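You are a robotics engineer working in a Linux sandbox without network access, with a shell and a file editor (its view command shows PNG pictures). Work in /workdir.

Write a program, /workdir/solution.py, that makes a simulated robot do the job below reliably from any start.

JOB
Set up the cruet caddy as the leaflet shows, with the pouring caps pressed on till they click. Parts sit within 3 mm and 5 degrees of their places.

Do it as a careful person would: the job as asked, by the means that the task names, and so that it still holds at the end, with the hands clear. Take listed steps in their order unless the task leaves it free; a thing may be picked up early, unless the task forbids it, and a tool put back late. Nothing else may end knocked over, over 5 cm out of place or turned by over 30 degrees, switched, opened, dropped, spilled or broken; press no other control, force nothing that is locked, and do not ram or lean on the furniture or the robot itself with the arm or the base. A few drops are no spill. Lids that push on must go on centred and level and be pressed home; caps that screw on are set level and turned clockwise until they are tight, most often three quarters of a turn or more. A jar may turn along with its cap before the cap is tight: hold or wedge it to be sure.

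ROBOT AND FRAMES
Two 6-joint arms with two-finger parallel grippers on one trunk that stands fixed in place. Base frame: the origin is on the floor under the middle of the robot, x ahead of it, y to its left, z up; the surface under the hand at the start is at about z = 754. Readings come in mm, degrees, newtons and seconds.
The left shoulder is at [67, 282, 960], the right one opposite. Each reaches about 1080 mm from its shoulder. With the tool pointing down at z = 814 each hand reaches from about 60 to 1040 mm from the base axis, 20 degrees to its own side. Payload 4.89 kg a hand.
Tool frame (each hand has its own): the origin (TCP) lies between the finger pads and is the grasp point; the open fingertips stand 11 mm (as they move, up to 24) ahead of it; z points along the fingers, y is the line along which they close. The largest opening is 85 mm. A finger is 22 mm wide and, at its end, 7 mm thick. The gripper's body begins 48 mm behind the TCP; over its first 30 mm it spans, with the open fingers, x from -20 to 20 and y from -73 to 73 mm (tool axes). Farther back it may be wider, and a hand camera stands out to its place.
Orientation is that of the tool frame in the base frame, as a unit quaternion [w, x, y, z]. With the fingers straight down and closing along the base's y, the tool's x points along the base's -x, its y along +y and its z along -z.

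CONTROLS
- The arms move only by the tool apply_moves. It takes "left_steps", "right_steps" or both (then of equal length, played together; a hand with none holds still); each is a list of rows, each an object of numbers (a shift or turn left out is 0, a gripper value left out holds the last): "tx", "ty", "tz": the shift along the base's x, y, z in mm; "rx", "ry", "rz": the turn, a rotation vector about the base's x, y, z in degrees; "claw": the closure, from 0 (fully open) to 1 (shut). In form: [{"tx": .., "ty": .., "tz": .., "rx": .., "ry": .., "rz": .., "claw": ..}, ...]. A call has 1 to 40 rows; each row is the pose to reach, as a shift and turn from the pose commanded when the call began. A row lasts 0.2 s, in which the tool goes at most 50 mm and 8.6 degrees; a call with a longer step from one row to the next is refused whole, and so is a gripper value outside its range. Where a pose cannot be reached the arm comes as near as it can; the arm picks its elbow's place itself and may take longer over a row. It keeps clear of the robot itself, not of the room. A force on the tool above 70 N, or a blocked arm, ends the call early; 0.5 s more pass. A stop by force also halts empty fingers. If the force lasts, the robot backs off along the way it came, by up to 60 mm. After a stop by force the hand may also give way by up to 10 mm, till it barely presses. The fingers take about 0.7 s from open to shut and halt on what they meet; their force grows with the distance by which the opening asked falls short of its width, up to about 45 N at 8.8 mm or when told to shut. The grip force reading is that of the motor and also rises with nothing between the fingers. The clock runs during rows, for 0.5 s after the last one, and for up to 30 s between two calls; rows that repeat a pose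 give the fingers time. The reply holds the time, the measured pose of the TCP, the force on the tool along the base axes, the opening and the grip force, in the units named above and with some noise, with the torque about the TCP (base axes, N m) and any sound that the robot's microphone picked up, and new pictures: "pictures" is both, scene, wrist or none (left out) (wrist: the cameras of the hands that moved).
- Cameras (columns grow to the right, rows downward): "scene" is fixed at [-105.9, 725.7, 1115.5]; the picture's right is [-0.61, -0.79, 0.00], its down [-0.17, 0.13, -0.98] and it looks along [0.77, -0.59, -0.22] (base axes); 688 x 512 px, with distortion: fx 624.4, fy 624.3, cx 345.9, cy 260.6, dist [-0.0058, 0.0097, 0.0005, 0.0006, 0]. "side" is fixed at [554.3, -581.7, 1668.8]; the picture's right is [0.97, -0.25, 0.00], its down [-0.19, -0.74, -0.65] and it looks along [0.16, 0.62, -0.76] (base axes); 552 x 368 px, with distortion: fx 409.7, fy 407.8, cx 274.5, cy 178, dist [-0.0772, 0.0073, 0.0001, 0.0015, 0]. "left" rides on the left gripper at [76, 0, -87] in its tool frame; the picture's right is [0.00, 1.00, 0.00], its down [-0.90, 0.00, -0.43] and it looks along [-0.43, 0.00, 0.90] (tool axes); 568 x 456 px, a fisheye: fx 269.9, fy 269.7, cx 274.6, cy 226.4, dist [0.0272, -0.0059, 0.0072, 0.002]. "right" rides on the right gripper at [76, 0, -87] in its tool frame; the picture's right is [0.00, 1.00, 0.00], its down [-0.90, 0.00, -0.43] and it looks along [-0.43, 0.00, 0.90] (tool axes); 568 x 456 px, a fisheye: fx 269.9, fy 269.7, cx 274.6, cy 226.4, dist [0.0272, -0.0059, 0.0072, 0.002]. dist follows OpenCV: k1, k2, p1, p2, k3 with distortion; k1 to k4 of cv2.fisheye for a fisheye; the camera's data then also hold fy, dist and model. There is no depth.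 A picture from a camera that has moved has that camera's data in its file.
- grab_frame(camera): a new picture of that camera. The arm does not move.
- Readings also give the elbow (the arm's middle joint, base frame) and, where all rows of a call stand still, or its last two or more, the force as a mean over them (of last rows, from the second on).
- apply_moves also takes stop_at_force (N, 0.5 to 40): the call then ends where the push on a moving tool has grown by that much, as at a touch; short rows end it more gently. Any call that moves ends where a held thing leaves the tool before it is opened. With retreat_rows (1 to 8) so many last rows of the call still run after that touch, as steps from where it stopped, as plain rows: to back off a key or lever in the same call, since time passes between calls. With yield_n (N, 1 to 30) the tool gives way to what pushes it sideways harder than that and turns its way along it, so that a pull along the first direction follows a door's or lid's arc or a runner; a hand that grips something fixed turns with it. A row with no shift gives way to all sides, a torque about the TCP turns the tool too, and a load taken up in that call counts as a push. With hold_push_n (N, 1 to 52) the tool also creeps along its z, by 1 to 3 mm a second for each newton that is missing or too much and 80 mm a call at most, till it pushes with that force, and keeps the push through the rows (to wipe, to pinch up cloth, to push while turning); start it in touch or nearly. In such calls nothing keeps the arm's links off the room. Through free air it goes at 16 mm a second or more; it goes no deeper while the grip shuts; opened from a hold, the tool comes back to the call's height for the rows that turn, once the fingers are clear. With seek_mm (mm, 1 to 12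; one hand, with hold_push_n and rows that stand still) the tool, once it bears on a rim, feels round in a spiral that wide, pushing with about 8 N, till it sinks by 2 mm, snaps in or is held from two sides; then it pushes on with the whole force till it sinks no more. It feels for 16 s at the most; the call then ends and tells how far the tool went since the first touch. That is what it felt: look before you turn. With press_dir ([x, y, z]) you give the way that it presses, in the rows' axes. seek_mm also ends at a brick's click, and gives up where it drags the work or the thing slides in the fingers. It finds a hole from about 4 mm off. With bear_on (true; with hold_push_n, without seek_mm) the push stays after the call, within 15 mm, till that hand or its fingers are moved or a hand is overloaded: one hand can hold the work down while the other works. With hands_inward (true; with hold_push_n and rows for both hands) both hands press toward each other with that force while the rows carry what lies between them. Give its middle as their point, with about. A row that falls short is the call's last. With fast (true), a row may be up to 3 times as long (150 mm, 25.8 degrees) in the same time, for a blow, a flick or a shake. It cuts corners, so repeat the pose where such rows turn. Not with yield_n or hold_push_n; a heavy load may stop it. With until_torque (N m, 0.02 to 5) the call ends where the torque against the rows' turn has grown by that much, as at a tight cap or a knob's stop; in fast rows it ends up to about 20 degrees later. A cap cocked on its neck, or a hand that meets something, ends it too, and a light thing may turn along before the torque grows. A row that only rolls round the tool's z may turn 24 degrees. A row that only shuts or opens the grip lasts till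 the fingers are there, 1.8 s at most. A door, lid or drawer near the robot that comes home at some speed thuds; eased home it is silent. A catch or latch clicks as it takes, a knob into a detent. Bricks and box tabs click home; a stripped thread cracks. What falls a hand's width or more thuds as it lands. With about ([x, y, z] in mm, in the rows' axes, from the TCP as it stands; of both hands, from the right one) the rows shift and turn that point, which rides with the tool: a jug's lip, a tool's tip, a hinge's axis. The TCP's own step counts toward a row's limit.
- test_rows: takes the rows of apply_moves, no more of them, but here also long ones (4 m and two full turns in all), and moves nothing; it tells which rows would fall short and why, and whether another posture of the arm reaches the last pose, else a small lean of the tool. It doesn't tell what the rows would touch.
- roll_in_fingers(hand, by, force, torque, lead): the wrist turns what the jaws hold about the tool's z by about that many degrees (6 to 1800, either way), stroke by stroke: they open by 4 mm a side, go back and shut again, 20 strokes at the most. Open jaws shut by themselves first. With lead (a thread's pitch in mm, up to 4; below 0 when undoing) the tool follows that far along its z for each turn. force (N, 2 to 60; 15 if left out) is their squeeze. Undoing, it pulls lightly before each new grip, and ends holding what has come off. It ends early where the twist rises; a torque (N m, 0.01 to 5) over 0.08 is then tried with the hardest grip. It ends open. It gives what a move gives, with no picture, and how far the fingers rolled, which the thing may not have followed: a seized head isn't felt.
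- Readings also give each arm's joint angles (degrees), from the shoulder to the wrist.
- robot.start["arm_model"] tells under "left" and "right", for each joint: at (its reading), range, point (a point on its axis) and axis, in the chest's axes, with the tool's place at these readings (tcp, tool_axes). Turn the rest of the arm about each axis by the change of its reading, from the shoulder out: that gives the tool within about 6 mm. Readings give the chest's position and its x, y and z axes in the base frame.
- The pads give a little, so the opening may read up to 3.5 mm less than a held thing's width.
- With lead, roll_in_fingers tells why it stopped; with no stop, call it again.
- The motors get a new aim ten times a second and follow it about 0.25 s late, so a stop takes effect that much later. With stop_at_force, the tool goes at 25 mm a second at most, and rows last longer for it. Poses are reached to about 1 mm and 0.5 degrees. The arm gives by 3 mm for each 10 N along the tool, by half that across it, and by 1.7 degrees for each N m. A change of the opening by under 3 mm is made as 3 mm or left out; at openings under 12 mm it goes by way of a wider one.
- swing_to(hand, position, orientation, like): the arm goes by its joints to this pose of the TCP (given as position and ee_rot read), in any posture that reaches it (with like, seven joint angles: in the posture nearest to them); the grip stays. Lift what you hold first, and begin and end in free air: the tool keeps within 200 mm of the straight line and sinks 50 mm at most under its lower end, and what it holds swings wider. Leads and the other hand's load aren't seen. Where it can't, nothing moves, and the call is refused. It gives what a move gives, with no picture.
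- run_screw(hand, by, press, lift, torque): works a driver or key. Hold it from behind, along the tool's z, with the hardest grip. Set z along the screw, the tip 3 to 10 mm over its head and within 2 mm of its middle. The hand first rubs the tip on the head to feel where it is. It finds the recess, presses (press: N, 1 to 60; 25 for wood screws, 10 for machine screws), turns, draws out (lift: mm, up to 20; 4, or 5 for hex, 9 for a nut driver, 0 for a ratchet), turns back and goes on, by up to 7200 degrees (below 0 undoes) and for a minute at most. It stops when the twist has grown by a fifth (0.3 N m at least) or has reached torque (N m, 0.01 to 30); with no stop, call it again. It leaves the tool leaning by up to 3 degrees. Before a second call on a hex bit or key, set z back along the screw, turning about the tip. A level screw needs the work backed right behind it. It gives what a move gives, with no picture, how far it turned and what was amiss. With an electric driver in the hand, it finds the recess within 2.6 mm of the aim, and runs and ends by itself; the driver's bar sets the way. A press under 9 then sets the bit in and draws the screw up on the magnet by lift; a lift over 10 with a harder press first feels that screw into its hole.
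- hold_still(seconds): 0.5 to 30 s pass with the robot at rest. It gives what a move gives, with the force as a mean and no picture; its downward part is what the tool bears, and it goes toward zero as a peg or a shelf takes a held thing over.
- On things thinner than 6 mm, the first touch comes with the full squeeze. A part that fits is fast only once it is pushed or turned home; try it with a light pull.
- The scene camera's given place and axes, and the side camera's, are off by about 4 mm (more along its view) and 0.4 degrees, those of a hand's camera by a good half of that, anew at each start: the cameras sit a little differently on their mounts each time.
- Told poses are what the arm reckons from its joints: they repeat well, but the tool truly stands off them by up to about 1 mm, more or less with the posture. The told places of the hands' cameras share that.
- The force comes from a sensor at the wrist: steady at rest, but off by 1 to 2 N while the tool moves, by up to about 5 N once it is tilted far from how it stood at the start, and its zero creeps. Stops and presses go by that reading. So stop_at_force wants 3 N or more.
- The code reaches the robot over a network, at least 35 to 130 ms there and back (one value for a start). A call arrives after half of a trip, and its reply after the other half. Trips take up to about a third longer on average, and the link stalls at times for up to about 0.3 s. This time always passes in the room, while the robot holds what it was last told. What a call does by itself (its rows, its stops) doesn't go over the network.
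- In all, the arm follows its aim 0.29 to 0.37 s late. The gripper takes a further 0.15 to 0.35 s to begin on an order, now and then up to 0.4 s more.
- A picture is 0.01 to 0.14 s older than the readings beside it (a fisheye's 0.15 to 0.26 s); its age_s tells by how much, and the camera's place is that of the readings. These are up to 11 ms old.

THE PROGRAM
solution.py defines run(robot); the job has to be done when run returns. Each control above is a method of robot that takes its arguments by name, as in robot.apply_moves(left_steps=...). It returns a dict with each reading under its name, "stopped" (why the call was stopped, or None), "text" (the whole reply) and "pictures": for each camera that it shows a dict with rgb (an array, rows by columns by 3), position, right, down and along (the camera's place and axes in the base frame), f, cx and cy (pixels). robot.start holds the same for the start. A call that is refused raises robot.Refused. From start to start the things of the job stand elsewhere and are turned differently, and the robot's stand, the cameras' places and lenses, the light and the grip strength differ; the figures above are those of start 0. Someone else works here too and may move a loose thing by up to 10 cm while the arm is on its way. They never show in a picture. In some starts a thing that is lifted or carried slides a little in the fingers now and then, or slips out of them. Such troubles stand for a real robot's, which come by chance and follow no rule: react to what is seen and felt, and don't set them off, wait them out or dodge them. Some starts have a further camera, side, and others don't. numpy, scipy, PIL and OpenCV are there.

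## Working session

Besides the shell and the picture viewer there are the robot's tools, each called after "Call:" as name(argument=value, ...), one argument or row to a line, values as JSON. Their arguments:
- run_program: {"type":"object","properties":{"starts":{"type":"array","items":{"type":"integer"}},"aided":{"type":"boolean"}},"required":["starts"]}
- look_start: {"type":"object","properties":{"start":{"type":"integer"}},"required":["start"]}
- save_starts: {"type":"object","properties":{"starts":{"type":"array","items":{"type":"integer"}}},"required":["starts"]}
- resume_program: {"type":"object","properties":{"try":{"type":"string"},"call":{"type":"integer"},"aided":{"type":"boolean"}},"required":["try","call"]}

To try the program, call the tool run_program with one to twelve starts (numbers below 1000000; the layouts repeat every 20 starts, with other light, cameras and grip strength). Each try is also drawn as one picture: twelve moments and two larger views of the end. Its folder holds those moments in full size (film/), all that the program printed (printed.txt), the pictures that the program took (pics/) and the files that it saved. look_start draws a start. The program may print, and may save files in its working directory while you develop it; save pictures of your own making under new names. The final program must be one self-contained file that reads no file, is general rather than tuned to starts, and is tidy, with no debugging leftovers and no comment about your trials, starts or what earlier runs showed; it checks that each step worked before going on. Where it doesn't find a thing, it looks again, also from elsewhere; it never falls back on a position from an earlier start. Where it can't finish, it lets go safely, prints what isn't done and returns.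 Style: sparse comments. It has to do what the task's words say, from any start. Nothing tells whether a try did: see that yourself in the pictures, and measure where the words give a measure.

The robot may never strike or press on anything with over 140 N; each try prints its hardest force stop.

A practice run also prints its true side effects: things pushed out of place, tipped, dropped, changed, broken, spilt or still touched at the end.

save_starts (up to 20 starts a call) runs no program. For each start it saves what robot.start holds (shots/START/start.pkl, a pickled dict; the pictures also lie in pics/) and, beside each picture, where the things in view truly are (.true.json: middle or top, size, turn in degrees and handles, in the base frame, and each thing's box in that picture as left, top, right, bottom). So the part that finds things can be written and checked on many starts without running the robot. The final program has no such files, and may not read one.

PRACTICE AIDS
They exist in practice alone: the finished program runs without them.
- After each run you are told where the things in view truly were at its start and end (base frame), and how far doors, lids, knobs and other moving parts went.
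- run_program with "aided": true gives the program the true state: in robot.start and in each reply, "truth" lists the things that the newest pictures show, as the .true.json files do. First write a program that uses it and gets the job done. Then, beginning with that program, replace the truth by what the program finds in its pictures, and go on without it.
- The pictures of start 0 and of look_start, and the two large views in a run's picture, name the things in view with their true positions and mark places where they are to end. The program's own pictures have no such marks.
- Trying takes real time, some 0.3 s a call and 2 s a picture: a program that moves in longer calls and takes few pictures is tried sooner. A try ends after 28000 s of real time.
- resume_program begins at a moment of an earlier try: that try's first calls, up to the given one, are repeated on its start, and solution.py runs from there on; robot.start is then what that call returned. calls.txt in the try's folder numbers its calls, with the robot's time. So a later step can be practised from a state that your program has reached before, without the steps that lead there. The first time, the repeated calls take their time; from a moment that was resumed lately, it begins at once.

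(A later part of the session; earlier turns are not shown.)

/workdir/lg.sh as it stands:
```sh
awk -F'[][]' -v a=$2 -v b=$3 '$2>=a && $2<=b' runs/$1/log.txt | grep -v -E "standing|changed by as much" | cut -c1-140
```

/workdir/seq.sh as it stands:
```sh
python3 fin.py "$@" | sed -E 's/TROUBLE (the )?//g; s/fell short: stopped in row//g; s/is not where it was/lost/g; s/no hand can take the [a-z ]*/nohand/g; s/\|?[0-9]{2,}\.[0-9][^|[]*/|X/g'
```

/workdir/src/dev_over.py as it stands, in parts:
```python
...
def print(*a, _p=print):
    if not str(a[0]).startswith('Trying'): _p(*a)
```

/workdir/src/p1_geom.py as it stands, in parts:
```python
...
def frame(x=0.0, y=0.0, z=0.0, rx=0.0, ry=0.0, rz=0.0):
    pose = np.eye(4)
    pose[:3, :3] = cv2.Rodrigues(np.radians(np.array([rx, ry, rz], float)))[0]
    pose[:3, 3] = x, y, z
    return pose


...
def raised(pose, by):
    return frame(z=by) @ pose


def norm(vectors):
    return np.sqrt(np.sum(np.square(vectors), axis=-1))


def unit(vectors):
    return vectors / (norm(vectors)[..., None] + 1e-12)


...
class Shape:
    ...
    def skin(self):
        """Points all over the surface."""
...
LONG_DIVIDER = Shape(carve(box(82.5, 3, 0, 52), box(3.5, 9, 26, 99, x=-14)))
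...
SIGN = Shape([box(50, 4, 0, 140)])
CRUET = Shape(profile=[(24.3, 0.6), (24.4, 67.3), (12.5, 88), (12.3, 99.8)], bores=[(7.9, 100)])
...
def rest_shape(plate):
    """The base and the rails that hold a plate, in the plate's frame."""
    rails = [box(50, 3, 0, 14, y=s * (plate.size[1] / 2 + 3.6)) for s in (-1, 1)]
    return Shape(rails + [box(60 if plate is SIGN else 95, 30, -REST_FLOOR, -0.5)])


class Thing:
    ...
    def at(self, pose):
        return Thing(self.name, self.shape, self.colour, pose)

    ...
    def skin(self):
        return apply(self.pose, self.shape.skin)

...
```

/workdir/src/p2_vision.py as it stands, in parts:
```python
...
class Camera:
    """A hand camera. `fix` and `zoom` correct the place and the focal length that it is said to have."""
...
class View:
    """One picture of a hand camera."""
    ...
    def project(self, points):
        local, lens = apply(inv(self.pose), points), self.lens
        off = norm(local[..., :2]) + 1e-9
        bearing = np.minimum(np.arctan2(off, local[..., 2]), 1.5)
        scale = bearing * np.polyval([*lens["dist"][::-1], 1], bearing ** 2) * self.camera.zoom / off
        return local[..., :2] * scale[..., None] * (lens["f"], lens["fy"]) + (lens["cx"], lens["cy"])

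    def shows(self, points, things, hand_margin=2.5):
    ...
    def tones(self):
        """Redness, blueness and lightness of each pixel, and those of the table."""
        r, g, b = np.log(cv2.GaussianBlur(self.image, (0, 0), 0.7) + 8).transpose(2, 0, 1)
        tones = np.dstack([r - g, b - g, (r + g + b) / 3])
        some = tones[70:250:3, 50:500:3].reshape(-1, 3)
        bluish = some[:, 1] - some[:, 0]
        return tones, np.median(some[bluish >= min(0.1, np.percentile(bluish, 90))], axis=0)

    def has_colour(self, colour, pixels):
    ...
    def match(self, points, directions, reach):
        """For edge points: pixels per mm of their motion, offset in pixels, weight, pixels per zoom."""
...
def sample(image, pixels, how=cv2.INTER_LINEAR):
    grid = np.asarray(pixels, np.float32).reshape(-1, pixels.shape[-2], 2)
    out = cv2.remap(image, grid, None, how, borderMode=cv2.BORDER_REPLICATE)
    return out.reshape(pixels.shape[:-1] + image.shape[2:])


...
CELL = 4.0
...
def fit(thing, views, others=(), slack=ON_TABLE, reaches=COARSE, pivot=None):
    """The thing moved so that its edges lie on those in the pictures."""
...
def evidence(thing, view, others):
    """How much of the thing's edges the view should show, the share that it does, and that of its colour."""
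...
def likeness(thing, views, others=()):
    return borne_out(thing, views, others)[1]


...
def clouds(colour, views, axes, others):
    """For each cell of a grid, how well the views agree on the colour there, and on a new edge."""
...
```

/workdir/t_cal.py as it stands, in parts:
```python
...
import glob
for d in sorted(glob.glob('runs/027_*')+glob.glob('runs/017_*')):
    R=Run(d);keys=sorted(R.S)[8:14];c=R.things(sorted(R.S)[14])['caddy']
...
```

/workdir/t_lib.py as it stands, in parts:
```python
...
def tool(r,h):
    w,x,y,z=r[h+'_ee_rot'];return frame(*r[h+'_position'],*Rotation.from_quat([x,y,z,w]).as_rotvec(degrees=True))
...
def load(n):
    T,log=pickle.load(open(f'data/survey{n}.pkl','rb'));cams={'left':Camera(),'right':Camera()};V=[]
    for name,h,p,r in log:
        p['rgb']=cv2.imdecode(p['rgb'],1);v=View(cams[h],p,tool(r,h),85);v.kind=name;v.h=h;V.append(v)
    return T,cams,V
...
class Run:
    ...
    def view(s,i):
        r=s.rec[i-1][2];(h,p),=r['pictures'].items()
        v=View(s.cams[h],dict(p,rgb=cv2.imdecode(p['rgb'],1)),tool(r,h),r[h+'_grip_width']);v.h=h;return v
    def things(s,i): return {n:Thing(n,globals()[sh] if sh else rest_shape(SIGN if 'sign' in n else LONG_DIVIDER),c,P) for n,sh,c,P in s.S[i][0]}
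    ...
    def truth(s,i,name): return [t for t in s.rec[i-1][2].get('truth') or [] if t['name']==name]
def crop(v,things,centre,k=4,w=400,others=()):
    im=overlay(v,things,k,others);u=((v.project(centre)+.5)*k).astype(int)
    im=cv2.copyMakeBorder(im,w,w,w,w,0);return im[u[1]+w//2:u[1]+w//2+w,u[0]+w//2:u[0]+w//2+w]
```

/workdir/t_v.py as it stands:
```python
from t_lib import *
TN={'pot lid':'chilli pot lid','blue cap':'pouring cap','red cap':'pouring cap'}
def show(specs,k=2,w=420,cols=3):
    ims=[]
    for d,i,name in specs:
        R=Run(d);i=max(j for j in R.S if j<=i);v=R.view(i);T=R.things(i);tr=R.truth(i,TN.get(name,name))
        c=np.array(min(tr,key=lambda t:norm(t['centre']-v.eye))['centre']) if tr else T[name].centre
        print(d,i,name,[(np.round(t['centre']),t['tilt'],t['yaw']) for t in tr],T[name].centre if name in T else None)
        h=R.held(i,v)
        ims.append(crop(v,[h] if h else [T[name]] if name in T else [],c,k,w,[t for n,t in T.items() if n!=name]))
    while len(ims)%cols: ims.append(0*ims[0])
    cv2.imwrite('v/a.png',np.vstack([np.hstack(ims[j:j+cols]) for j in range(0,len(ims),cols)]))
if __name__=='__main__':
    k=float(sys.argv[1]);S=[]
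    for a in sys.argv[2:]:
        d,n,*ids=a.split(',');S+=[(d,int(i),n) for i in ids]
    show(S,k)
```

```bash
cd /workdir; sh seq.sh runs/029_* | grep -v "^029"; sh lg.sh 029_start177 40 220 | grep -v -E "track caddy|aside"
```

```text
     lon![46]<0.67 86><0.87 4> lon{[68] long divider lost}<0.65 94><0.62 55> lonH{[92] long divider lost}<0.68 151><0.56 165> lonH{[117] long divider lost}<0.65 88><0.56 91> lonH{[142] long divider lost}<0.63 93><0.53 105><0.74 70><0.57 59> lon{[190] long divider lost}<0.68 133><0.56 137> lonH{[214] long divider lost}
     lon![46]<0.93 90><0.90 91> lonH.. sho![112]<0.88 92><0.94 89> shoH. num. vin![202]<0.96 92><0.90 92> vinR. vin. soy![270]<0.61 91><0.84 90> soyR. soy. blu![340]<0.84 140><0.85 143> blu<0.87 136><0.88 142> bluHR. blu. red![448]<0.90 89><0.89 89> red<0.90 142><0.69 143> redHR. red. chi![556]<0.75 62><0.72 62> chi. wip![608]<0.98 0><0.95 180> wipHR. wip. pot![695]<0.85 1><0.85 0> pot.
     lons. sho. num. vin![126]<0.74 90><0.85 91> vinR. vin. soy![195]<0.85 93><0.82 91> soyHR. soy. blu![275]<0.94 144><0.90 144> blu{[289] nohand}<0.91 143><0.93 144> blu{[302] nohand}<0.89 143><0.89 143> blu{[317] nohand}<0.91 143><0.90 143> blu{[331] nohand}<0.90 142><0.92 144> blu{[344] nohand}<0.91 144><0.88 143> blu{[359] nohand}<0.91 143><0.94 144> blu{[373] nohand}
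     lon. sho. num. vin![125]<0.93 90><0.93 91> vinR. vin. soy{[183] soy cruet lost}<0.60 3><0.53 0><0.68 4><0.56 0> soy![231]<0.50 67><0.43 69><0.40 113><-0.02 94><0.37 70><0.44 69>{[296] soy cruet is nowhere to be seen}<0.54 67><0.46 66><0.33 122><-0.08 120><0.33 57><0.19 78>{[358] soy cruet is nowhere to be seen}<0.54 64><0.37 68><0.41 111><-0.01 136><0.34 129><0.28 110>{[421] soy cruet is nowhere to be seen}<0.48 67><0.41 69><0.33 62><0.19 90><0.40 71><0.42 69>{[485] soy cruet is nowhere to be seen}<0.39 155><0.46 67><0.30 65><-0.09 137><0.34 58><0.46 67>{[547] soy cruet is nowhere to be seen}<0.52 67><0.41 68><0.32 113><0.02 84><0.32 70><0.38 69>{[609] soy cruet is nowhere to be seen}
     lon. sho. num. vin. vin. soy. blu. red. chi![255]<0.86 90><0.76 90> chiRs. chi. wip![326]<0.96 180><0.97 0> wip. pot![378]<0.96 1><0.91 0> pot.
     lon. sho![72]<0.86 91><0.86 91> shoH.......... num. vin![179]<0.90 87><0.86 89> vinR. vin. soy![247]<0.82 92><0.82 91> soyR. soy.... soy{[314] soy cruet lost}<0.80 0><0.75 0> soy{[339] soy cruet lost}<0.76 1><0.70 1> soy{[363] soy cruet lost}<0.78 2><0.76 0> soy soy
[42] grip 6.00 35.20
[42] held 0.90
[46]   * {'heard': 'thud'}
[46] TROUBLE DROP
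[46] TROUBLE drop
[52] nudged number sign <0.51 2.09 -0.47 | -0.01 0.00 0.27>
[52] anyhow long divider 0.67 (711.59 183.50 46.63) 86.28
[58] anyhow long divider 0.87 (663.06 168.12 20.37) 3.88
[58] == long divider 38 ((33.24 left 6 3.88 0.02))
[60] track long divider <3.21 -0.49 2.90 | 0.03 -0.03 -0.35> 0.90
[62] track long divider <4.32 0.21 4.85 | 0.16 0.04 -0.02> 0.89
[66] grip 10.00 36.90
[66] held 0.15
[68] TROUBLE the long divider is not where it was
[75] anyhow long divider 0.65 (682.33 178.57 50.46) 94.10
[81] nudged caddy <0.33 -1.37 -0.45 | -0.00 -0.00 -0.08>
[81] anyhow long divider 0.62 (748.95 183.48 46.61) 55.19
[81] == long divider 38 ((111.39 right 52 34.85 45.00) (4.11 left 6 45.00 0.02))
[84] track long divider <-1.94 -1.57 3.18 | -0.03 -0.03 -0.15> 0.42
[86] track long divider <-1.25 -1.38 2.14 | -0.02 -0.34 -0.29> 0.53
[90] grip 42.00 0.00
[90] held 0.43
[92] TROUBLE the long divider is not where it was
[100] anyhow long divider 0.68 (739.80 178.83 40.25) 150.78
[106] anyhow long divider 0.56 (735.50 189.58 41.49) 164.93
[106] == long divider 38 ((119.85 right 6 23.00 60.00) (20.43 left 6 60.00 45.00))
[109] track long divider <-0.08 3.11 -0.00 | -0.11 0.05 -0.05> 0.59
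[111] track long divider <-0.37 -0.25 -1.01 | 0.01 0.08 -0.59> 0.50
[115] grip 0.00 25.90
[115] held 0.22
[117] TROUBLE the long divider is not where it was
[125] anyhow long divider 0.65 (770.04 184.36 51.51) 87.87
[131] anyhow long divider 0.56 (770.20 184.68 51.20) 90.80
[131] == long divider 38 ((100.21 right 52 2.36 45.00) (4.11 left 6 45.00 0.02))
[134] track long divider <0.05 -3.39 -1.09 | 0.10 -0.36 -0.19> 0.52
[136] track long divider <-0.11 2.27 0.02 | 0.09 0.01 -0.20> 0.45
[140] grip 42.00 0.80
[140] held 0.12
[142] TROUBLE the long divider is not where it was
[150] anyhow long divider 0.63 (767.23 185.98 57.72) 92.85
[156] anyhow long divider 0.53 (762.94 183.85 56.26) 104.97
[174] anyhow long divider 0.74 (745.87 119.89 52.34) 70.42
[180] anyhow long divider 0.57 (751.78 118.80 55.98) 59.33
[180] == long divider 38 ((35.43 left 6 59.33 0.02))
[182] track long divider <-3.18 -0.50 -5.57 | -0.15 -0.03 -0.20> 0.65
[184] track long divider <0.30 0.00 -3.94 | -0.18 -0.04 -0.02> 0.44
[188] grip 0.00 29.70
[188] held 0.10
[190] TROUBLE the long divider is not where it was
[197] anyhow long divider 0.68 (739.60 178.86 51.62) 133.14
[203] anyhow long divider 0.56 (738.69 178.84 51.87) 137.19
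[203] == long divider 38 ((131.53 right 6 44.80 60.00) (20.60 left 6 60.00 45.00))
[206] track long divider <2.14 4.11 -1.10 | -0.12 0.08 -0.19> 0.57
[208] track long divider <5.08 0.27 -6.15 | 0.33 -0.05 0.12> 0.55
[212] grip 0.00 29.40
[212] held 0.42
[214] TROUBLE the long divider is not where it was
[216] cpu 967.48
```

```bash
cd /workdir; python3 t_v.py 1.2 "029_start177,long divider,50,56,60,66,73,79"; cp v/a.png v/b.png; python3 t_v.py 2.2 "029_start180,soy cruet,183,193,241,243" "029_start179,blue cap,285" "029_start182,soy cruet,314,325,339" ; grep -E "standing|anyhow|track|TROU|==" runs/029_start180/log.txt | awk -F'[][]' '$2>170 && $2<232' | cut -c1-120;  grep -E "standing soy" runs/029_start180/log.txt | head -1
```

```text
029_start177 50 long divider [(array([769., 447., 789.]), 159, 65.0)] None
029_start177 56 long divider [(array([769., 447., 789.]), 159, 65.0)] None
029_start177 60 long divider [(array([769., 447., 789.]), 159, 65.0)] [663.06 168.12 776.34]
029_start177 66 long divider [(array([769., 447., 789.]), 159, 65.0)] [662.05 175.62 784.08]
029_start177 73 long divider [(array([769., 447., 789.]), 159, 65.0)] None
029_start177 79 long divider [(array([769., 447., 789.]), 159, 65.0)] None
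029_start180 183 soy cruet [(array([846., 209., 804.]), 0, -68.0)] [846.46 208.47 804.41]
029_start180 193 soy cruet [(array([846., 209., 804.]), 0, -68.0)] None
029_start180 239 soy cruet [(array([618., 237., 801.]), 68, -31.0)] None
029_start180 242 soy cruet [(array([618., 237., 801.]), 68, -31.0)] None
029_start179 284 blue cap [(array([714.,  38., 755.]), 0, 105.0), (array([507.,  40., 763.]), 143, -155.0)] None
029_start182 311 soy cruet [(array([569., 173., 798.]), 0, -151.0)] [569.17 172.7  797.45]
029_start182 324 soy cruet [(array([569., 173., 798.]), 0, -151.0)] None
029_start182 336 soy cruet [(array([569., 173., 798.]), 0, -151.0)] [569.19 172.32 798.67]
[180] track caddy <-0.15 -0.22 -0.58 | 0.00 -0.00 -0.03> 0.90
[180] track vinegar cruet <-0.06 -0.15 0.00 | 0.00 0.00 -0.00> 0.90
[180] == soy cruet 52 ((14.57 left 49 0.00 0.00))
[183] track soy cruet <0.26 0.12 -1.06 | 0.00 -0.00 0.00> 0.45
[183] TROUBLE the soy cruet is not where it was
[189] standing soy cruet 0.55 <846.34 208.66 753.96 | 0.00 -0.00 0.00>
[189] anyhow soy cruet 0.60 (847.52 210.74 50.46) 3.36
[195] standing soy cruet 0.52 <846.51 209.65 754.23 | 0.00 0.00 -0.00>
[195] anyhow soy cruet 0.53 (846.56 208.64 51.15) 0.42
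[213] standing soy cruet 0.56 <846.57 208.89 754.20 | -0.00 -0.00 -0.00>
[213] anyhow soy cruet 0.68 (848.28 209.94 50.87) 3.50
[219] standing soy cruet 0.48 <845.72 209.52 753.95 | 0.00 0.00 0.00>
[219] anyhow soy cruet 0.56 (846.44 208.92 50.31) 0.31
[219] == soy cruet 52 ((34.56 left 49 0.00 0.00))
[221] track soy cruet <0.28 -0.54 -0.65 | -0.00 -0.00 0.00> 0.46
[223] track soy cruet <0.14 0.02 -0.73 | -0.00 -0.00 0.00> 0.47
[231] TROUBLE DROP
[231] TROUBLE drop
[33] standing soy cruet 0.52 <846.46 208.47 754.21 | -0.00 -0.00 -0.00>
```

View /workdir/v/b.png

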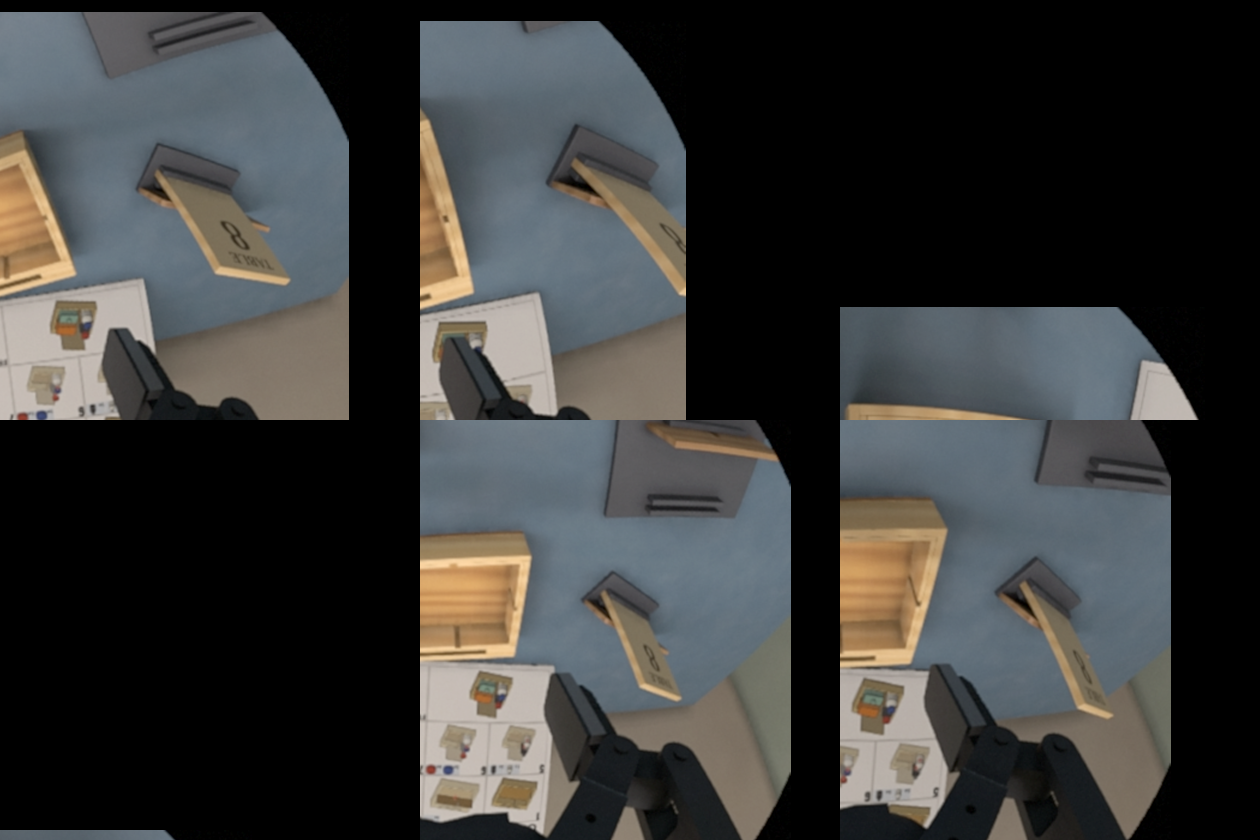

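View /workdir/v/a.png

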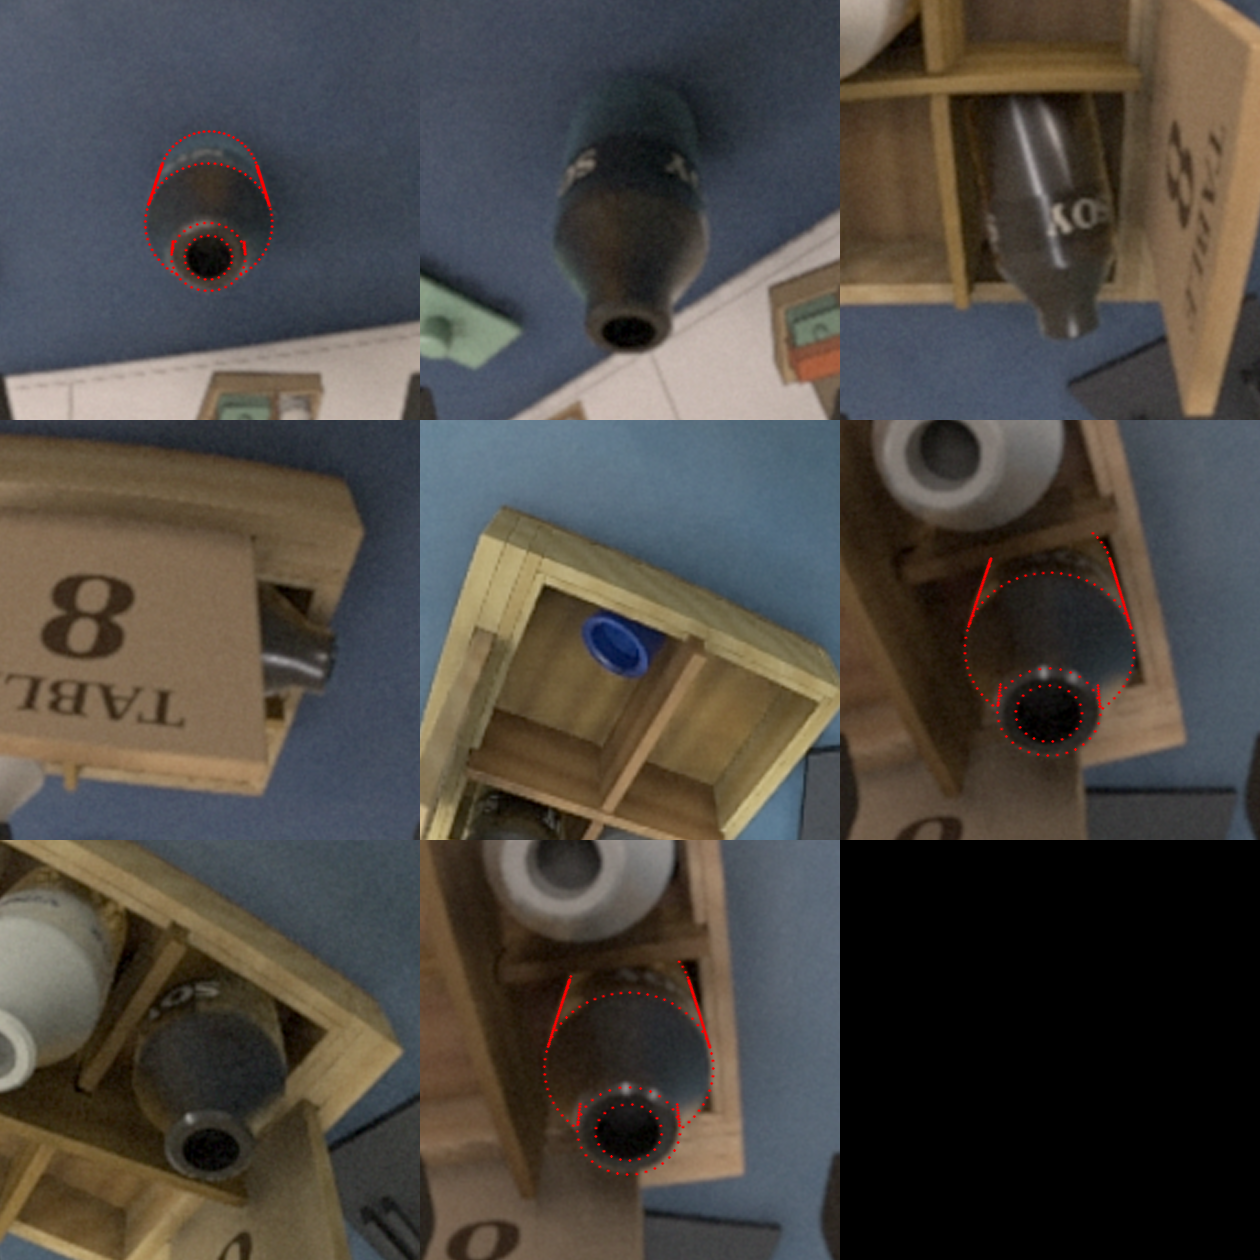

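```bash
cd /workdir; sh lg.sh 029_start182 100 145 | grep -v -E "track caddy|aside"; python3 - <<'E'
import glob,re,collections,numpy as np
S=collections.defaultdict(list);P=collections.defaultdict(list)
for d in glob.glob('runs/017_*')+glob.glob('runs/02[5-9]_*')+glob.glob('runs/01[89]_*'):
    L=open(d+'/log.txt').read().split('\n')
    for a,b in zip(L,L[1:]):
        m=re.match(r'\[(\d+)\] track ([a-z ]+) <.*> (\S+)$',a)
        if m: (S if ' sits ' in b else P)[m[2]].append((float(m[3]),d[-3:]+':'+m[1]))
for T in S,P:
    for k,v in T.items(): v.sort();print(k,len(v),'med',v[len(v)//2][0],' '.join('%.2f@%s'%x for x in v[:7]))
    print()
E
```

```text
[103] grip 5.90 20.40
[103] held 0.72
[111] load <0.95 -0.01 1.86 | -0.00 0.63 -0.00> 0.71 0.71
[116] lowered 33.90 <0.58 0.60 33.90 | -0.01 0.20 -0.18>
[118] lowered 33.75 <-0.13 0.27 33.75 | -0.02 0.36 -0.18>
[120] lowered 35.35 <-0.34 -0.65 35.35 | -0.01 0.04 -0.18>
[122] lowered 35.29 <-0.30 0.80 35.29 | -0.00 -0.12 -0.02>
[124] lowered 29.89 <1.25 -0.22 29.89 | -0.00 -0.12 -0.02>
[126] lowered 23.97 <-0.84 -0.68 23.98 | -0.10 0.44 -0.02>
[128] lowered 21.60 <-1.90 -0.66 21.60 | 0.14 0.53 -0.02>
[130] lowered 21.50 <-1.03 -1.24 21.50 | -0.01 0.20 -0.02>
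[132] lowered 21.50 <-0.81 0.17 21.50 | -0.01 0.20 -0.02>
[134] lowered 21.20 <-0.27 -0.50 21.20 | -0.01 0.20 -0.02>
[141] track short divider <-1.99 1.75 0.00 | 0.00 -0.00 1.65> 0.79
[141] sits short divider <-15.75 -11.49 8.00 | 0.00 -0.00 91.65> <-1.99 1.75 0.00 | 0.00 -0.00 1.65>
[141] == number sign 38 ((7.53 left 8 0.00 0.00))
[144] track number sign <0.34 -0.12 -0.22 | -0.00 -0.00 -0.11> 0.95
long divider 97 med 0.91 0.80@172:87 0.81@150:97 0.81@161:84 0.81@182:60 0.82@130:60 0.82@173:411 0.82@179:60
short divider 95 med 0.94 0.79@182:141 0.81@140:687 0.85@120:322 0.85@121:308 0.86@172:533 0.87@127:338 0.89@132:548
number sign 91 med 0.91 0.76@121:112 0.76@160:120 0.78@124:112 0.80@120:322 0.82@140:112 0.82@150:945 0.83@140:687
vinegar cruet 49 med 0.91 0.69@132:193 0.72@182:234 0.76@162:135 0.85@130:136 0.86@125:136 0.87@170:136 0.87@175:277
soy cruet 49 med 0.89 0.52@132:302 0.64@120:163 0.67@135:163 0.68@181:183 0.70@152:245 0.71@141:185 0.72@172:266
blue cap 82 med 0.85 0.62@168:190 0.64@170:190 0.65@120:193 0.66@124:194 0.66@128:191 0.68@135:194 0.68@140:708
red cap 82 med 0.84 0.56@175:477 0.59@128:222 0.61@136:418 0.66@153:239 0.67@162:294 0.68@168:220 0.68@173:281
chilli pot 40 med 0.83 0.74@161:296 0.75@165:266 0.76@125:285 0.76@126:310 0.76@164:249 0.77@130:245 0.77@167:247
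wipes carton 80 med 0.95 0.88@140:631 0.89@124:328 0.89@165:293 0.90@121:278 0.90@122:332 0.90@160:304 0.90@172:502
pot lid 79 med 0.83 0.59@176:543 0.63@171:642 0.64@128:323 0.65@124:322 0.65@133:488 0.65@176:548 0.66@153:492

long divider 169 med 0.96 0.20@134:65 0.28@134:138 0.32@134:63 0.36@134:107 0.41@134:109 0.42@177:84 0.44@177:184
caddy 1433 med 0.92 0.69@159:287 0.75@181:409 0.76@123:176 0.76@151:51 0.77@136:235 0.78@127:322 0.78@132:462
short divider 155 med 0.97 0.81@171:149 0.84@150:163 0.86@171:138 0.86@173:98 0.88@139:87 0.88@150:161 0.88@182:99
number sign 133 med 0.96 0.30@158:310 0.85@175:222 0.89@155:290 0.89@175:220 0.90@170:88 0.92@155:299 0.92@156:134
vinegar cruet 174 med 0.91 0.47@166:134 0.54@126:159 0.56@126:134 0.66@166:132 0.68@126:157 0.71@126:132 0.72@122:115
soy cruet 160 med 0.8 0.07@132:218 0.32@132:284 0.32@132:286 0.37@150:346 0.40@150:344 0.45@180:183 0.46@180:221
blue cap 150 med 0.85 0.00@153:165 0.35@150:444 0.74@132:304 0.74@140:293 0.75@143:168 0.75@150:446 0.75@160:174
red cap 158 med 0.88 0.00@125:213 0.00@126:238 0.00@150:495 0.00@172:327 0.76@152:399 0.80@152:416 0.80@172:372
chilli pot 144 med 0.83 0.07@128:227 0.48@149:320 0.53@149:268 0.54@149:294 0.54@149:343 0.58@149:318 0.60@149:266
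wipes carton 144 med 0.98 0.00@169:247 0.00@170:268 0.75@150:814 0.81@150:812 0.91@153:385 0.91@163:274 0.92@125:289
pot lid 108 med 0.89 0.63@153:441 0.64@153:450 0.70@153:439 0.71@153:452 0.74@150:890 0.76@176:523 0.77@132:467
```

```bash
cd /workdir; cat > t_h.py <<'E'
from t_lib import *
import glob,re
SEATED=(5,5,.02,.01,.01,5);UPS=(-8,8,17,26,38)
M=collections.defaultdict(list)
for d in sorted(glob.glob('runs/027_*'))+['runs/029_start182','runs/026_start158']:
    R=Run(d);keys=sorted(R.S);L=open(d+'/log.txt').read().split('\n')
    for l in L:
        m=re.match(r'\[(\d+)\] sits ([a-z ]+) <',l) or '158' in d and re.match(r'\[(310)\] track (number sign)',l)
        if not m: continue
        i=keys.index(int(m[1]));V=[R.view(k) for k in keys[i-1:i+1]];T=R.things(keys[i]);t=T.pop(m[2]);O=list(T.values())
        s=[likeness(fit(t.at(raised(t.pose,u)),V,O,(5,5,2 if u else .02,.01,.01,5)),V,O) for u in (0,)]
        s+=[likeness(fit(t.at(raised(t.pose,u)),V,O,SEATED),V,O) for u in UPS]
        M[m[2]].append((s[0]-max(s[1:]),'%s:%s/%d'%(d[-3:],m[1],UPS[np.argmax(s[1:])])))
for k,v in M.items(): v.sort();print(k,'med %.2f'%v[len(v)//2][0],' '.join('%.2f@%s'%x for x in v[:5]))
E
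python3 t_h.py &
cat > t_soy.py <<'E'
from t_lib import *
for d,ids in (('029_start180',(183,185,187,189,221,235,237,239,241,243)),('029_start182',(311,314,336,339)),('018_start132',(284,286,302)),('017_start120',(163,))):
    R=Run(d)
    for i in ids:
        i=max(j for j in R.S if j<=i);v=R.view(i);T=R.things(i);T.pop('soy cruet',0);O=list(T.values())
        tr=R.truth(i,'soy cruet')
        if not tr: continue
        tr=tr[0];best=(0,)
        for yaw in range(0,360,20) if tr['tilt']>3 else [0]:
            t=Thing('soy cruet',CRUET,'black',frame(*tr['centre'],rz=yaw)@frame(ry=tr['tilt'])@frame(z=-50));t=fit(t,[v],O,(1,1,1,3,3,3));e=evidence(t,v,O)
            best=max(best,(e[1],e,t),key=first)
        t=best[2];skin=t.skin;skin=skin[v.shows(skin+unit(v.eye-skin),[t,*O])];tn=sample(v.tones[0],v.project(skin+2*unit(t.centre-skin)))
        print(d,i,tr['tilt'],np.array(best[1]),'grain %.1f'%v.grain,'table',v.tones[1],'obj',np.median(tn,0),np.percentile(tn[:,2],(25,75)))
E
python3 t_soy.py > soy.txt; wait; cat soy.txt
```

```text
long divider med 0.27 -0.02@161:60/-8 -0.01@161:354/-8 0.00@160:333/-8 0.01@160:68/-8 0.03@164:60/-8
short divider med 0.23 -0.01@182:141/17 0.01@169:86/-8 0.02@167:90/-8 0.02@167:342/-8 0.04@169:317/-8
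number sign med 0.33 -0.56@158:310/-8 -0.06@161:137/-8 0.03@160:120/-8 0.08@161:354/-8 0.18@164:112/-8
vinegar cruet med 0.21 0.18@162:135/8 0.19@168:136/8 0.19@163:137/8 0.19@169:136/8 0.20@182:234/8
soy cruet med 0.22 0.11@182:307/-8 0.15@165:163/-8 0.18@170:161/8 0.19@169:160/8 0.19@162:159/-8
blue cap med 0.28 0.15@168:190/-8 0.16@170:190/8 0.22@167:195/8 0.23@166:227/8 0.23@165:211/8
red cap med 0.32 0.12@167:223/8 0.14@168:220/8 0.15@159:222/8 0.15@162:294/8 0.17@163:220/8
chilli pot med 0.10 0.05@161:296/-8 0.05@164:249/-8 0.06@166:282/8 0.07@167:247/-8 0.10@163:245/-8
wipes carton med 0.31 0.09@161:324/8 0.18@163:296/8 0.20@166:339/8 0.21@170:308/8 0.21@160:304/8
pot lid med 0.12 -0.00@163:320/-8 0.02@169:311/8 0.02@161:354/-8 0.04@166:339/8 0.05@162:370/-8
029_start180 183 0 [165.05   0.85   0.39] grain 1.1 table [-0.12  0.2   4.12] obj [-0.05  0.02  3.82] [3.6  4.06]
029_start180 185 0 [159.19   0.68   0.35] grain 1.3 table [-0.13  0.21  4.08] obj [ 0.02 -0.01  3.79] [3.62 3.95]
029_start180 187 0 [175.94   0.63   0.61] grain 1.3 table [-0.12  0.21  4.08] obj [0.   0.   3.55] [3.34 3.84]
029_start180 189 0 [164.5    0.74   0.62] grain 1.4 table [-0.09  0.18  4.12] obj [-0.05  0.05  3.64] [3.43 3.88]
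029_start180 221 0 [165.92   0.83   0.39] grain 1.1 table [-0.12  0.2   4.09] obj [-0.04  0.03  3.77] [3.54 4.02]
029_start180 235 68 [18.41  0.91  0.5 ] grain 1.2 table [-0.11  0.21  4.24] obj [ 0.12 -0.05  4.28] [4.22 4.4 ]
029_start180 237 68 [118.72   0.82   0.5 ] grain 1.3 table [-0.14  0.22  4.16] obj [ 0.14 -0.18  3.67] [3.49 3.84]
029_start180 239 68 [173.81   0.71   0.5 ] grain 1.5 table [-0.14  0.22  4.22] obj [ 0.14 -0.18  3.7 ] [3.46 3.86]
029_start180 239 68 [173.81   0.71   0.5 ] grain 1.5 table [-0.14  0.22  4.22] obj [ 0.14 -0.18  3.7 ] [3.46 3.86]
029_start180 242 68 [42.91  0.84  0.5 ] grain 1.2 table [-0.12  0.2   4.09] obj [ 0.15 -0.19  3.7 ] [3.34 4.03]
029_start182 311 0 [152.62   0.7    0.68] grain 1.2 table [-0.16  0.16  4.36] obj [ 0.15 -0.19  3.32] [3.01 3.56]
029_start182 311 0 [152.62   0.7    0.68] grain 1.2 table [-0.16  0.16  4.36] obj [ 0.15 -0.19  3.32] [3.01 3.56]
029_start182 336 0 [169.65   0.75   0.66] grain 1.3 table [-0.16  0.16  4.48] obj [ 0.15 -0.17  3.45] [3.14 3.74]
029_start182 336 0 [169.65   0.75   0.66] grain 1.3 table [-0.16  0.16  4.48] obj [ 0.15 -0.17  3.45] [3.14 3.74]
018_start132 284 0 [156.2   0.9   0.5] grain 1.5 table [-0.05  0.07  4.4 ] obj [ 0.35 -0.4   3.6 ] [3.39 3.74]
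018_start132 286 0 [172.74   0.87   0.5 ] grain 1.5 table [-0.06  0.07  4.31] obj [ 0.36 -0.46  3.44] [3.24 3.62]
018_start132 302 0 [159.57   0.87   0.5 ] grain 1.5 table [-0.06  0.07  4.37] obj [ 0.23 -0.21  3.73] [3.6 3.9]
017_start120 163 0 [159.33   0.92   0.5 ] grain 1.4 table [-0.22  0.2   4.4 ] obj [ 0.13 -0.11  3.98] [3.83 4.09]
```

```bash
cd /workdir; cat > t_col.py <<'E'
from t_lib import *
import glob,os
D=[d for d in sorted(glob.glob('runs/01[7-9]_*')+glob.glob('runs/02[05-9]_*')) if os.path.exists(d+'/state.pkl')]
seen=set();out=[]
for d in D:
    if d[-3:] in seen: continue
    seen.add(d[-3:]);R=Run(d);keys=sorted(R.S)
    if len(keys)<15 or 'leaflet' in R.things(keys[0]): continue
    V=[R.view(i) for i in keys[:8]]
    out.append((d[-3:],R.table,[(t.name,[k for k,v in globals().items() if v is t.shape][:1],t.colour,t.pose) for t in R.things(keys[14]).values()],[R.rec[i-1][2] for i in keys[:8]],{h:(c.fix,c.zoom,c.mounts[:8]) for h,c in R.cams.items()}))
pickle.dump(out,open('data/surveys.pkl','wb'));print(len(out))
E
python3 t_col.py
cat > t_col2.py <<'E'
from t_lib import *
def surveys():
    for n,table,T,rs,c in pickle.load(open('data/surveys.pkl','rb')):
        cams={}
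        for h in c: cams[h]=Camera();cams[h].fix,cams[h].zoom,cams[h].mounts=c[h]
        V=[]
        for r in rs:
            (h,p),=r['pictures'].items();V.append(View(cams[h],dict(p,rgb=cv2.imdecode(p['rgb'],1)),tool(r,h),85))
        yield n,table,{a:Thing(a,globals()[s[0]] if s else rest_shape(SIGN if 'sign' in a else LONG_DIVIDER),c,P) for a,s,c,P in T},V
def share(t,colour,v,O):
    skin=t.skin;skin=skin[v.shows(skin+unit(v.eye-skin),[t,*O])]
    return (len(skin),v.has_colour(colour,v.project(skin+2*unit(t.centre-skin))).mean()) if len(skin)>3 else (0,0)
if __name__=='__main__':
    M=collections.defaultdict(list)
    for n,table,T,V in surveys():
        for name,col in [(k,t.colour) for k,t in T.items() if t.colour and 'rest' not in k]+[('soy cruet','white'),('vinegar cruet','black')]:
            if name not in T: print(n,name,'missing');continue
            t=T[name];O=[o for o in T.values() if o is not t];near=sorted(V,key=lambda v:norm(v.eye-t.centre))[:3]
            w,c=np.array([share(t,col,v,O) for v in near]).T;M[name,col].append((np.average(c,weights=w+1e-9),n))
        M['table light',''].append((np.median([v.tones[1][2] for v in V]),n))
    for k,v in M.items(): v.sort();print(k,'med %.2f max %.2f'%(v[len(v)//2][0],v[-1][0]),' '.join('%.2f@%s'%x for x in v[:5]))
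E
python3 t_col2.py
```

```text
54
('long divider', 'wood') med 0.99 max 1.00 0.90@121 0.91@154 0.93@153 0.93@163 0.94@130
('short divider', 'wood') med 0.99 max 1.00 0.93@121 0.94@153 0.95@154 0.95@130 0.95@155
('number sign', 'wood') med 0.97 max 1.00 0.52@123 0.87@121 0.87@163 0.87@125 0.88@159
('vinegar cruet', 'white') med 0.84 max 0.96 0.65@169 0.67@121 0.73@163 0.73@122 0.76@124
('soy cruet', 'black') med 0.69 max 0.88 0.41@134 0.50@174 0.51@123 0.52@180 0.53@120
('blue cap', 'blue') med 1.00 max 1.00 0.90@163 0.91@182 0.94@158 0.95@125 0.95@167
('red cap', 'red') med 0.98 max 1.00 0.78@140 0.79@120 0.83@165 0.86@127 0.87@167
('chilli pot', 'green') med 0.96 max 1.00 0.73@129 0.73@135 0.81@168 0.82@156 0.84@134
('wipes carton', 'orange') med 0.87 max 0.97 0.67@122 0.68@176 0.72@182 0.73@121 0.76@156
('pot lid', 'green') med 1.00 max 1.00 0.54@125 0.68@171 0.79@166 0.82@126 0.83@150
('caddy', 'wood') med 0.99 max 1.00 0.95@167 0.95@159 0.96@170 0.96@130 0.97@176
('leaflet', 'white') med 0.90 max 0.95 0.75@132 0.79@158 0.80@162 0.81@139 0.82@168
('soy cruet', 'white') med 0.02 max 0.16 0.00@122 0.00@129 0.00@149 0.00@162 0.00@169
('vinegar cruet', 'black') med 0.01 max 0.13 0.00@123 0.00@151 0.00@165 0.00@139 0.00@130
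('table light', '') med 4.42 max 4.79 4.17@139 4.18@180 4.27@156 4.28@173 4.28@151
```

```bash
cd /workdir; cat t_fall2.py; tail -5 fall.txt
```

```text
from t_cand import *
import t_lib
_ms=t_lib.marks_shown;C=[]
def spy(g,near,oth):
    m=_ms(g,near,oth)
    if os.environ.get('FEAT'):
        a,e,c=np.array([evidence(g,v,oth) for v in near]).T
        inner=.6*g.skin+.4*g.centre;bur=np.any([o.shape.distance(apply(inv(o.pose),inner))<0 for o in oth if norm(o.centre-g.centre)<o.shape.radius+g.shape.radius]+[inner[:,0]<0],0).mean()
        C.append(dict(pose=g.pose,centre=g.centre,L=likeness(g,near,oth),cover=np.mean([overlap(g,v,oth) for v in near]),marks=m,sunk=clearance(g.skin,oth,0),low=g.skin[:,2].min(),amount=a.mean(),bur=bur))
    return m
t_lib.marks_shown=spy
def one(d):
    out=[]
    for key,R,th,V,oth,t,reach in events(d):
        if sys.argv[1:] and not any(a in th.name or a in key for a in sys.argv[1:]): continue
        C.clear();t0=time.time();area=[(c-reach,c+reach) for c in t['centre'][:2]]
        s0,f0=search(th,frame(z=R.table+8*(th.colour=='wood')),V,area,[o for o in oth if not o.name.startswith('rest')])
        s,f=search_fallen(th,V,area,R.table,oth,[f0.pose] if f0 else []);e=norm(f.centre-t['centre']);tilt=angle(f.pose[:3,2],UP);ok=e<4 and abs(tilt-t['tilt'])<8
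        if not ok or s<.65: print('%s %-6s true %3d got %3d err %5.1f L %.2f %s'%(key,th.name[:6],t['tilt'],tilt,e,s,'' if ok else 'BAD'),flush=True)
        out.append(dict(key=key,name=th.name,t=t,C=list(C),ok=ok,pose=f.pose,table=R.table,time=time.time()-t0))
    return out
if __name__=='__main__':
    out=sum(Pool(2).map(one,runs(),1),[]);print(sum(o['ok'] for o in out),len(out),np.mean([o['time'] for o in out]))
    if os.environ.get('FEAT'): pickle.dump(out,open('data/cand.pkl','wb'))
012_start89:4 blue c true 143 got 133 err   0.7 L 0.82 BAD
012_start99:1 short  true  90 got 107 err 158.2 L 0.76 BAD
019_start140:524 wipes  true  19 got  11 err  33.6 L 0.36 BAD
93 96 35.79046937574943
```

```bash
cd /workdir; cat t_cand.py | head -50; cat > t_177.py <<'E'
from t_lib import *
R=Run('029_start177');keys=[i for i in sorted(R.S) if 157<i<=174];print(keys)
V=[R.view(i) for i in keys];T=R.things(keys[0]);O=list(T.values());c=np.array([769,447,789.])
ims=[crop(v,[],c,2,300) for v in V[4:]]
W=((330,1150),(-620,620))
axes=[np.arange(a-60,b+60,CELL) for a,b in W]+[np.arange(R.table,R.table+150,CELL)]
col,ed=clouds('wood',V,axes,O)
f=lambda a:cv2.cvtColor(cv2.resize(np.uint8(255*np.clip(a.max(2),0,1))[::-1,::-1],(600,420)),cv2.COLOR_GRAY2BGR)
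cv2.imwrite('v/a.png',np.vstack([np.hstack(ims),np.hstack([f(col),f(ed)])]))
E
python3 t_177.py
```

```text
"""Caches rated candidates for every recorded look at a fallen thing."""
import os;os.environ['OMP_NUM_THREADS']='1'
from drops import *
from multiprocessing import Pool
import solution as S
def events(d):
    if '012_' in d:
        for k,(R,th,V,oth,xy,t) in enumerate(drops(d)):
            for o in oth:
                if o.name.startswith('rest'): o.colour='black'
            if t and (t['tilt']>3 or th.colour=='wood'): yield '%s:%d'%(d[5:],k),R,th,V,oth,t,150
        return
    R=Run(d);keys=sorted(R.S)
    for l in open(d+'/log.txt'):
        m=re.match(r'\[(\d+)\] anyhow ([a-z ]+) ',l)
        if m and int(m[1]) in keys:
            idx=[i for i in keys if i<=int(m[1])][-3:];n=m[2];V=[R.view(i) for i in idx];oth=[t for t in R.things(idx[-1]).values() if t.name!=n]
            tr=[t for t in R.truth(idx[-1],TN.get(n,n)) or R.truth(idx[-2],TN.get(n,n)) if not any(o.shape is CAP and norm(o.centre-t['centre'])<8 for o in oth)]
            if tr and all(angle(tr[0]['centre']-v.eye,v.pose[:3,2])<45 for v in V) and (tr[0]['tilt']>3 or 'pot' in n or 'div' in n):
                p=S.PARTS[n];yield '%s:%d'%(d[5:],idx[-1]),R,Thing(n,globals()[S._NM[id(p.shape)]],p.colour),V,oth,tr[0],150 if norm(tr[0]['centre']-V[0].eye)>300 else 50
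def runs(): return [d for d in sorted(glob.glob('runs/01[2-9]_*')+glob.glob('runs/02*')) if os.path.exists(d+'/state.pkl')]
if __name__=='__main__':
    print(collections.Counter(e[2].name for d in runs() for e in events(d)))
    ims=[]
    for key,R,th,V,oth,t,reach in list(events('runs/018_start134'))[:2]+list(events('runs/019_start150'))[1:2]:
        s,f=search_fallen(th,V,[(c-reach,c+reach) for c in t['centre'][:2]],R.table,oth,[]);print(key,s,f.centre-t['centre'],[np.array(evidence(f,v,oth)) for v in V])
        ims.append(np.vstack([crop(v,[f],np.array(t['centre']),1.5,330,oth) for v in V[:2]]))
    cv2.imwrite('v/a.png',np.hstack(ims))
[159, 161, 163, 165, 168, 170, 172, 174]
```

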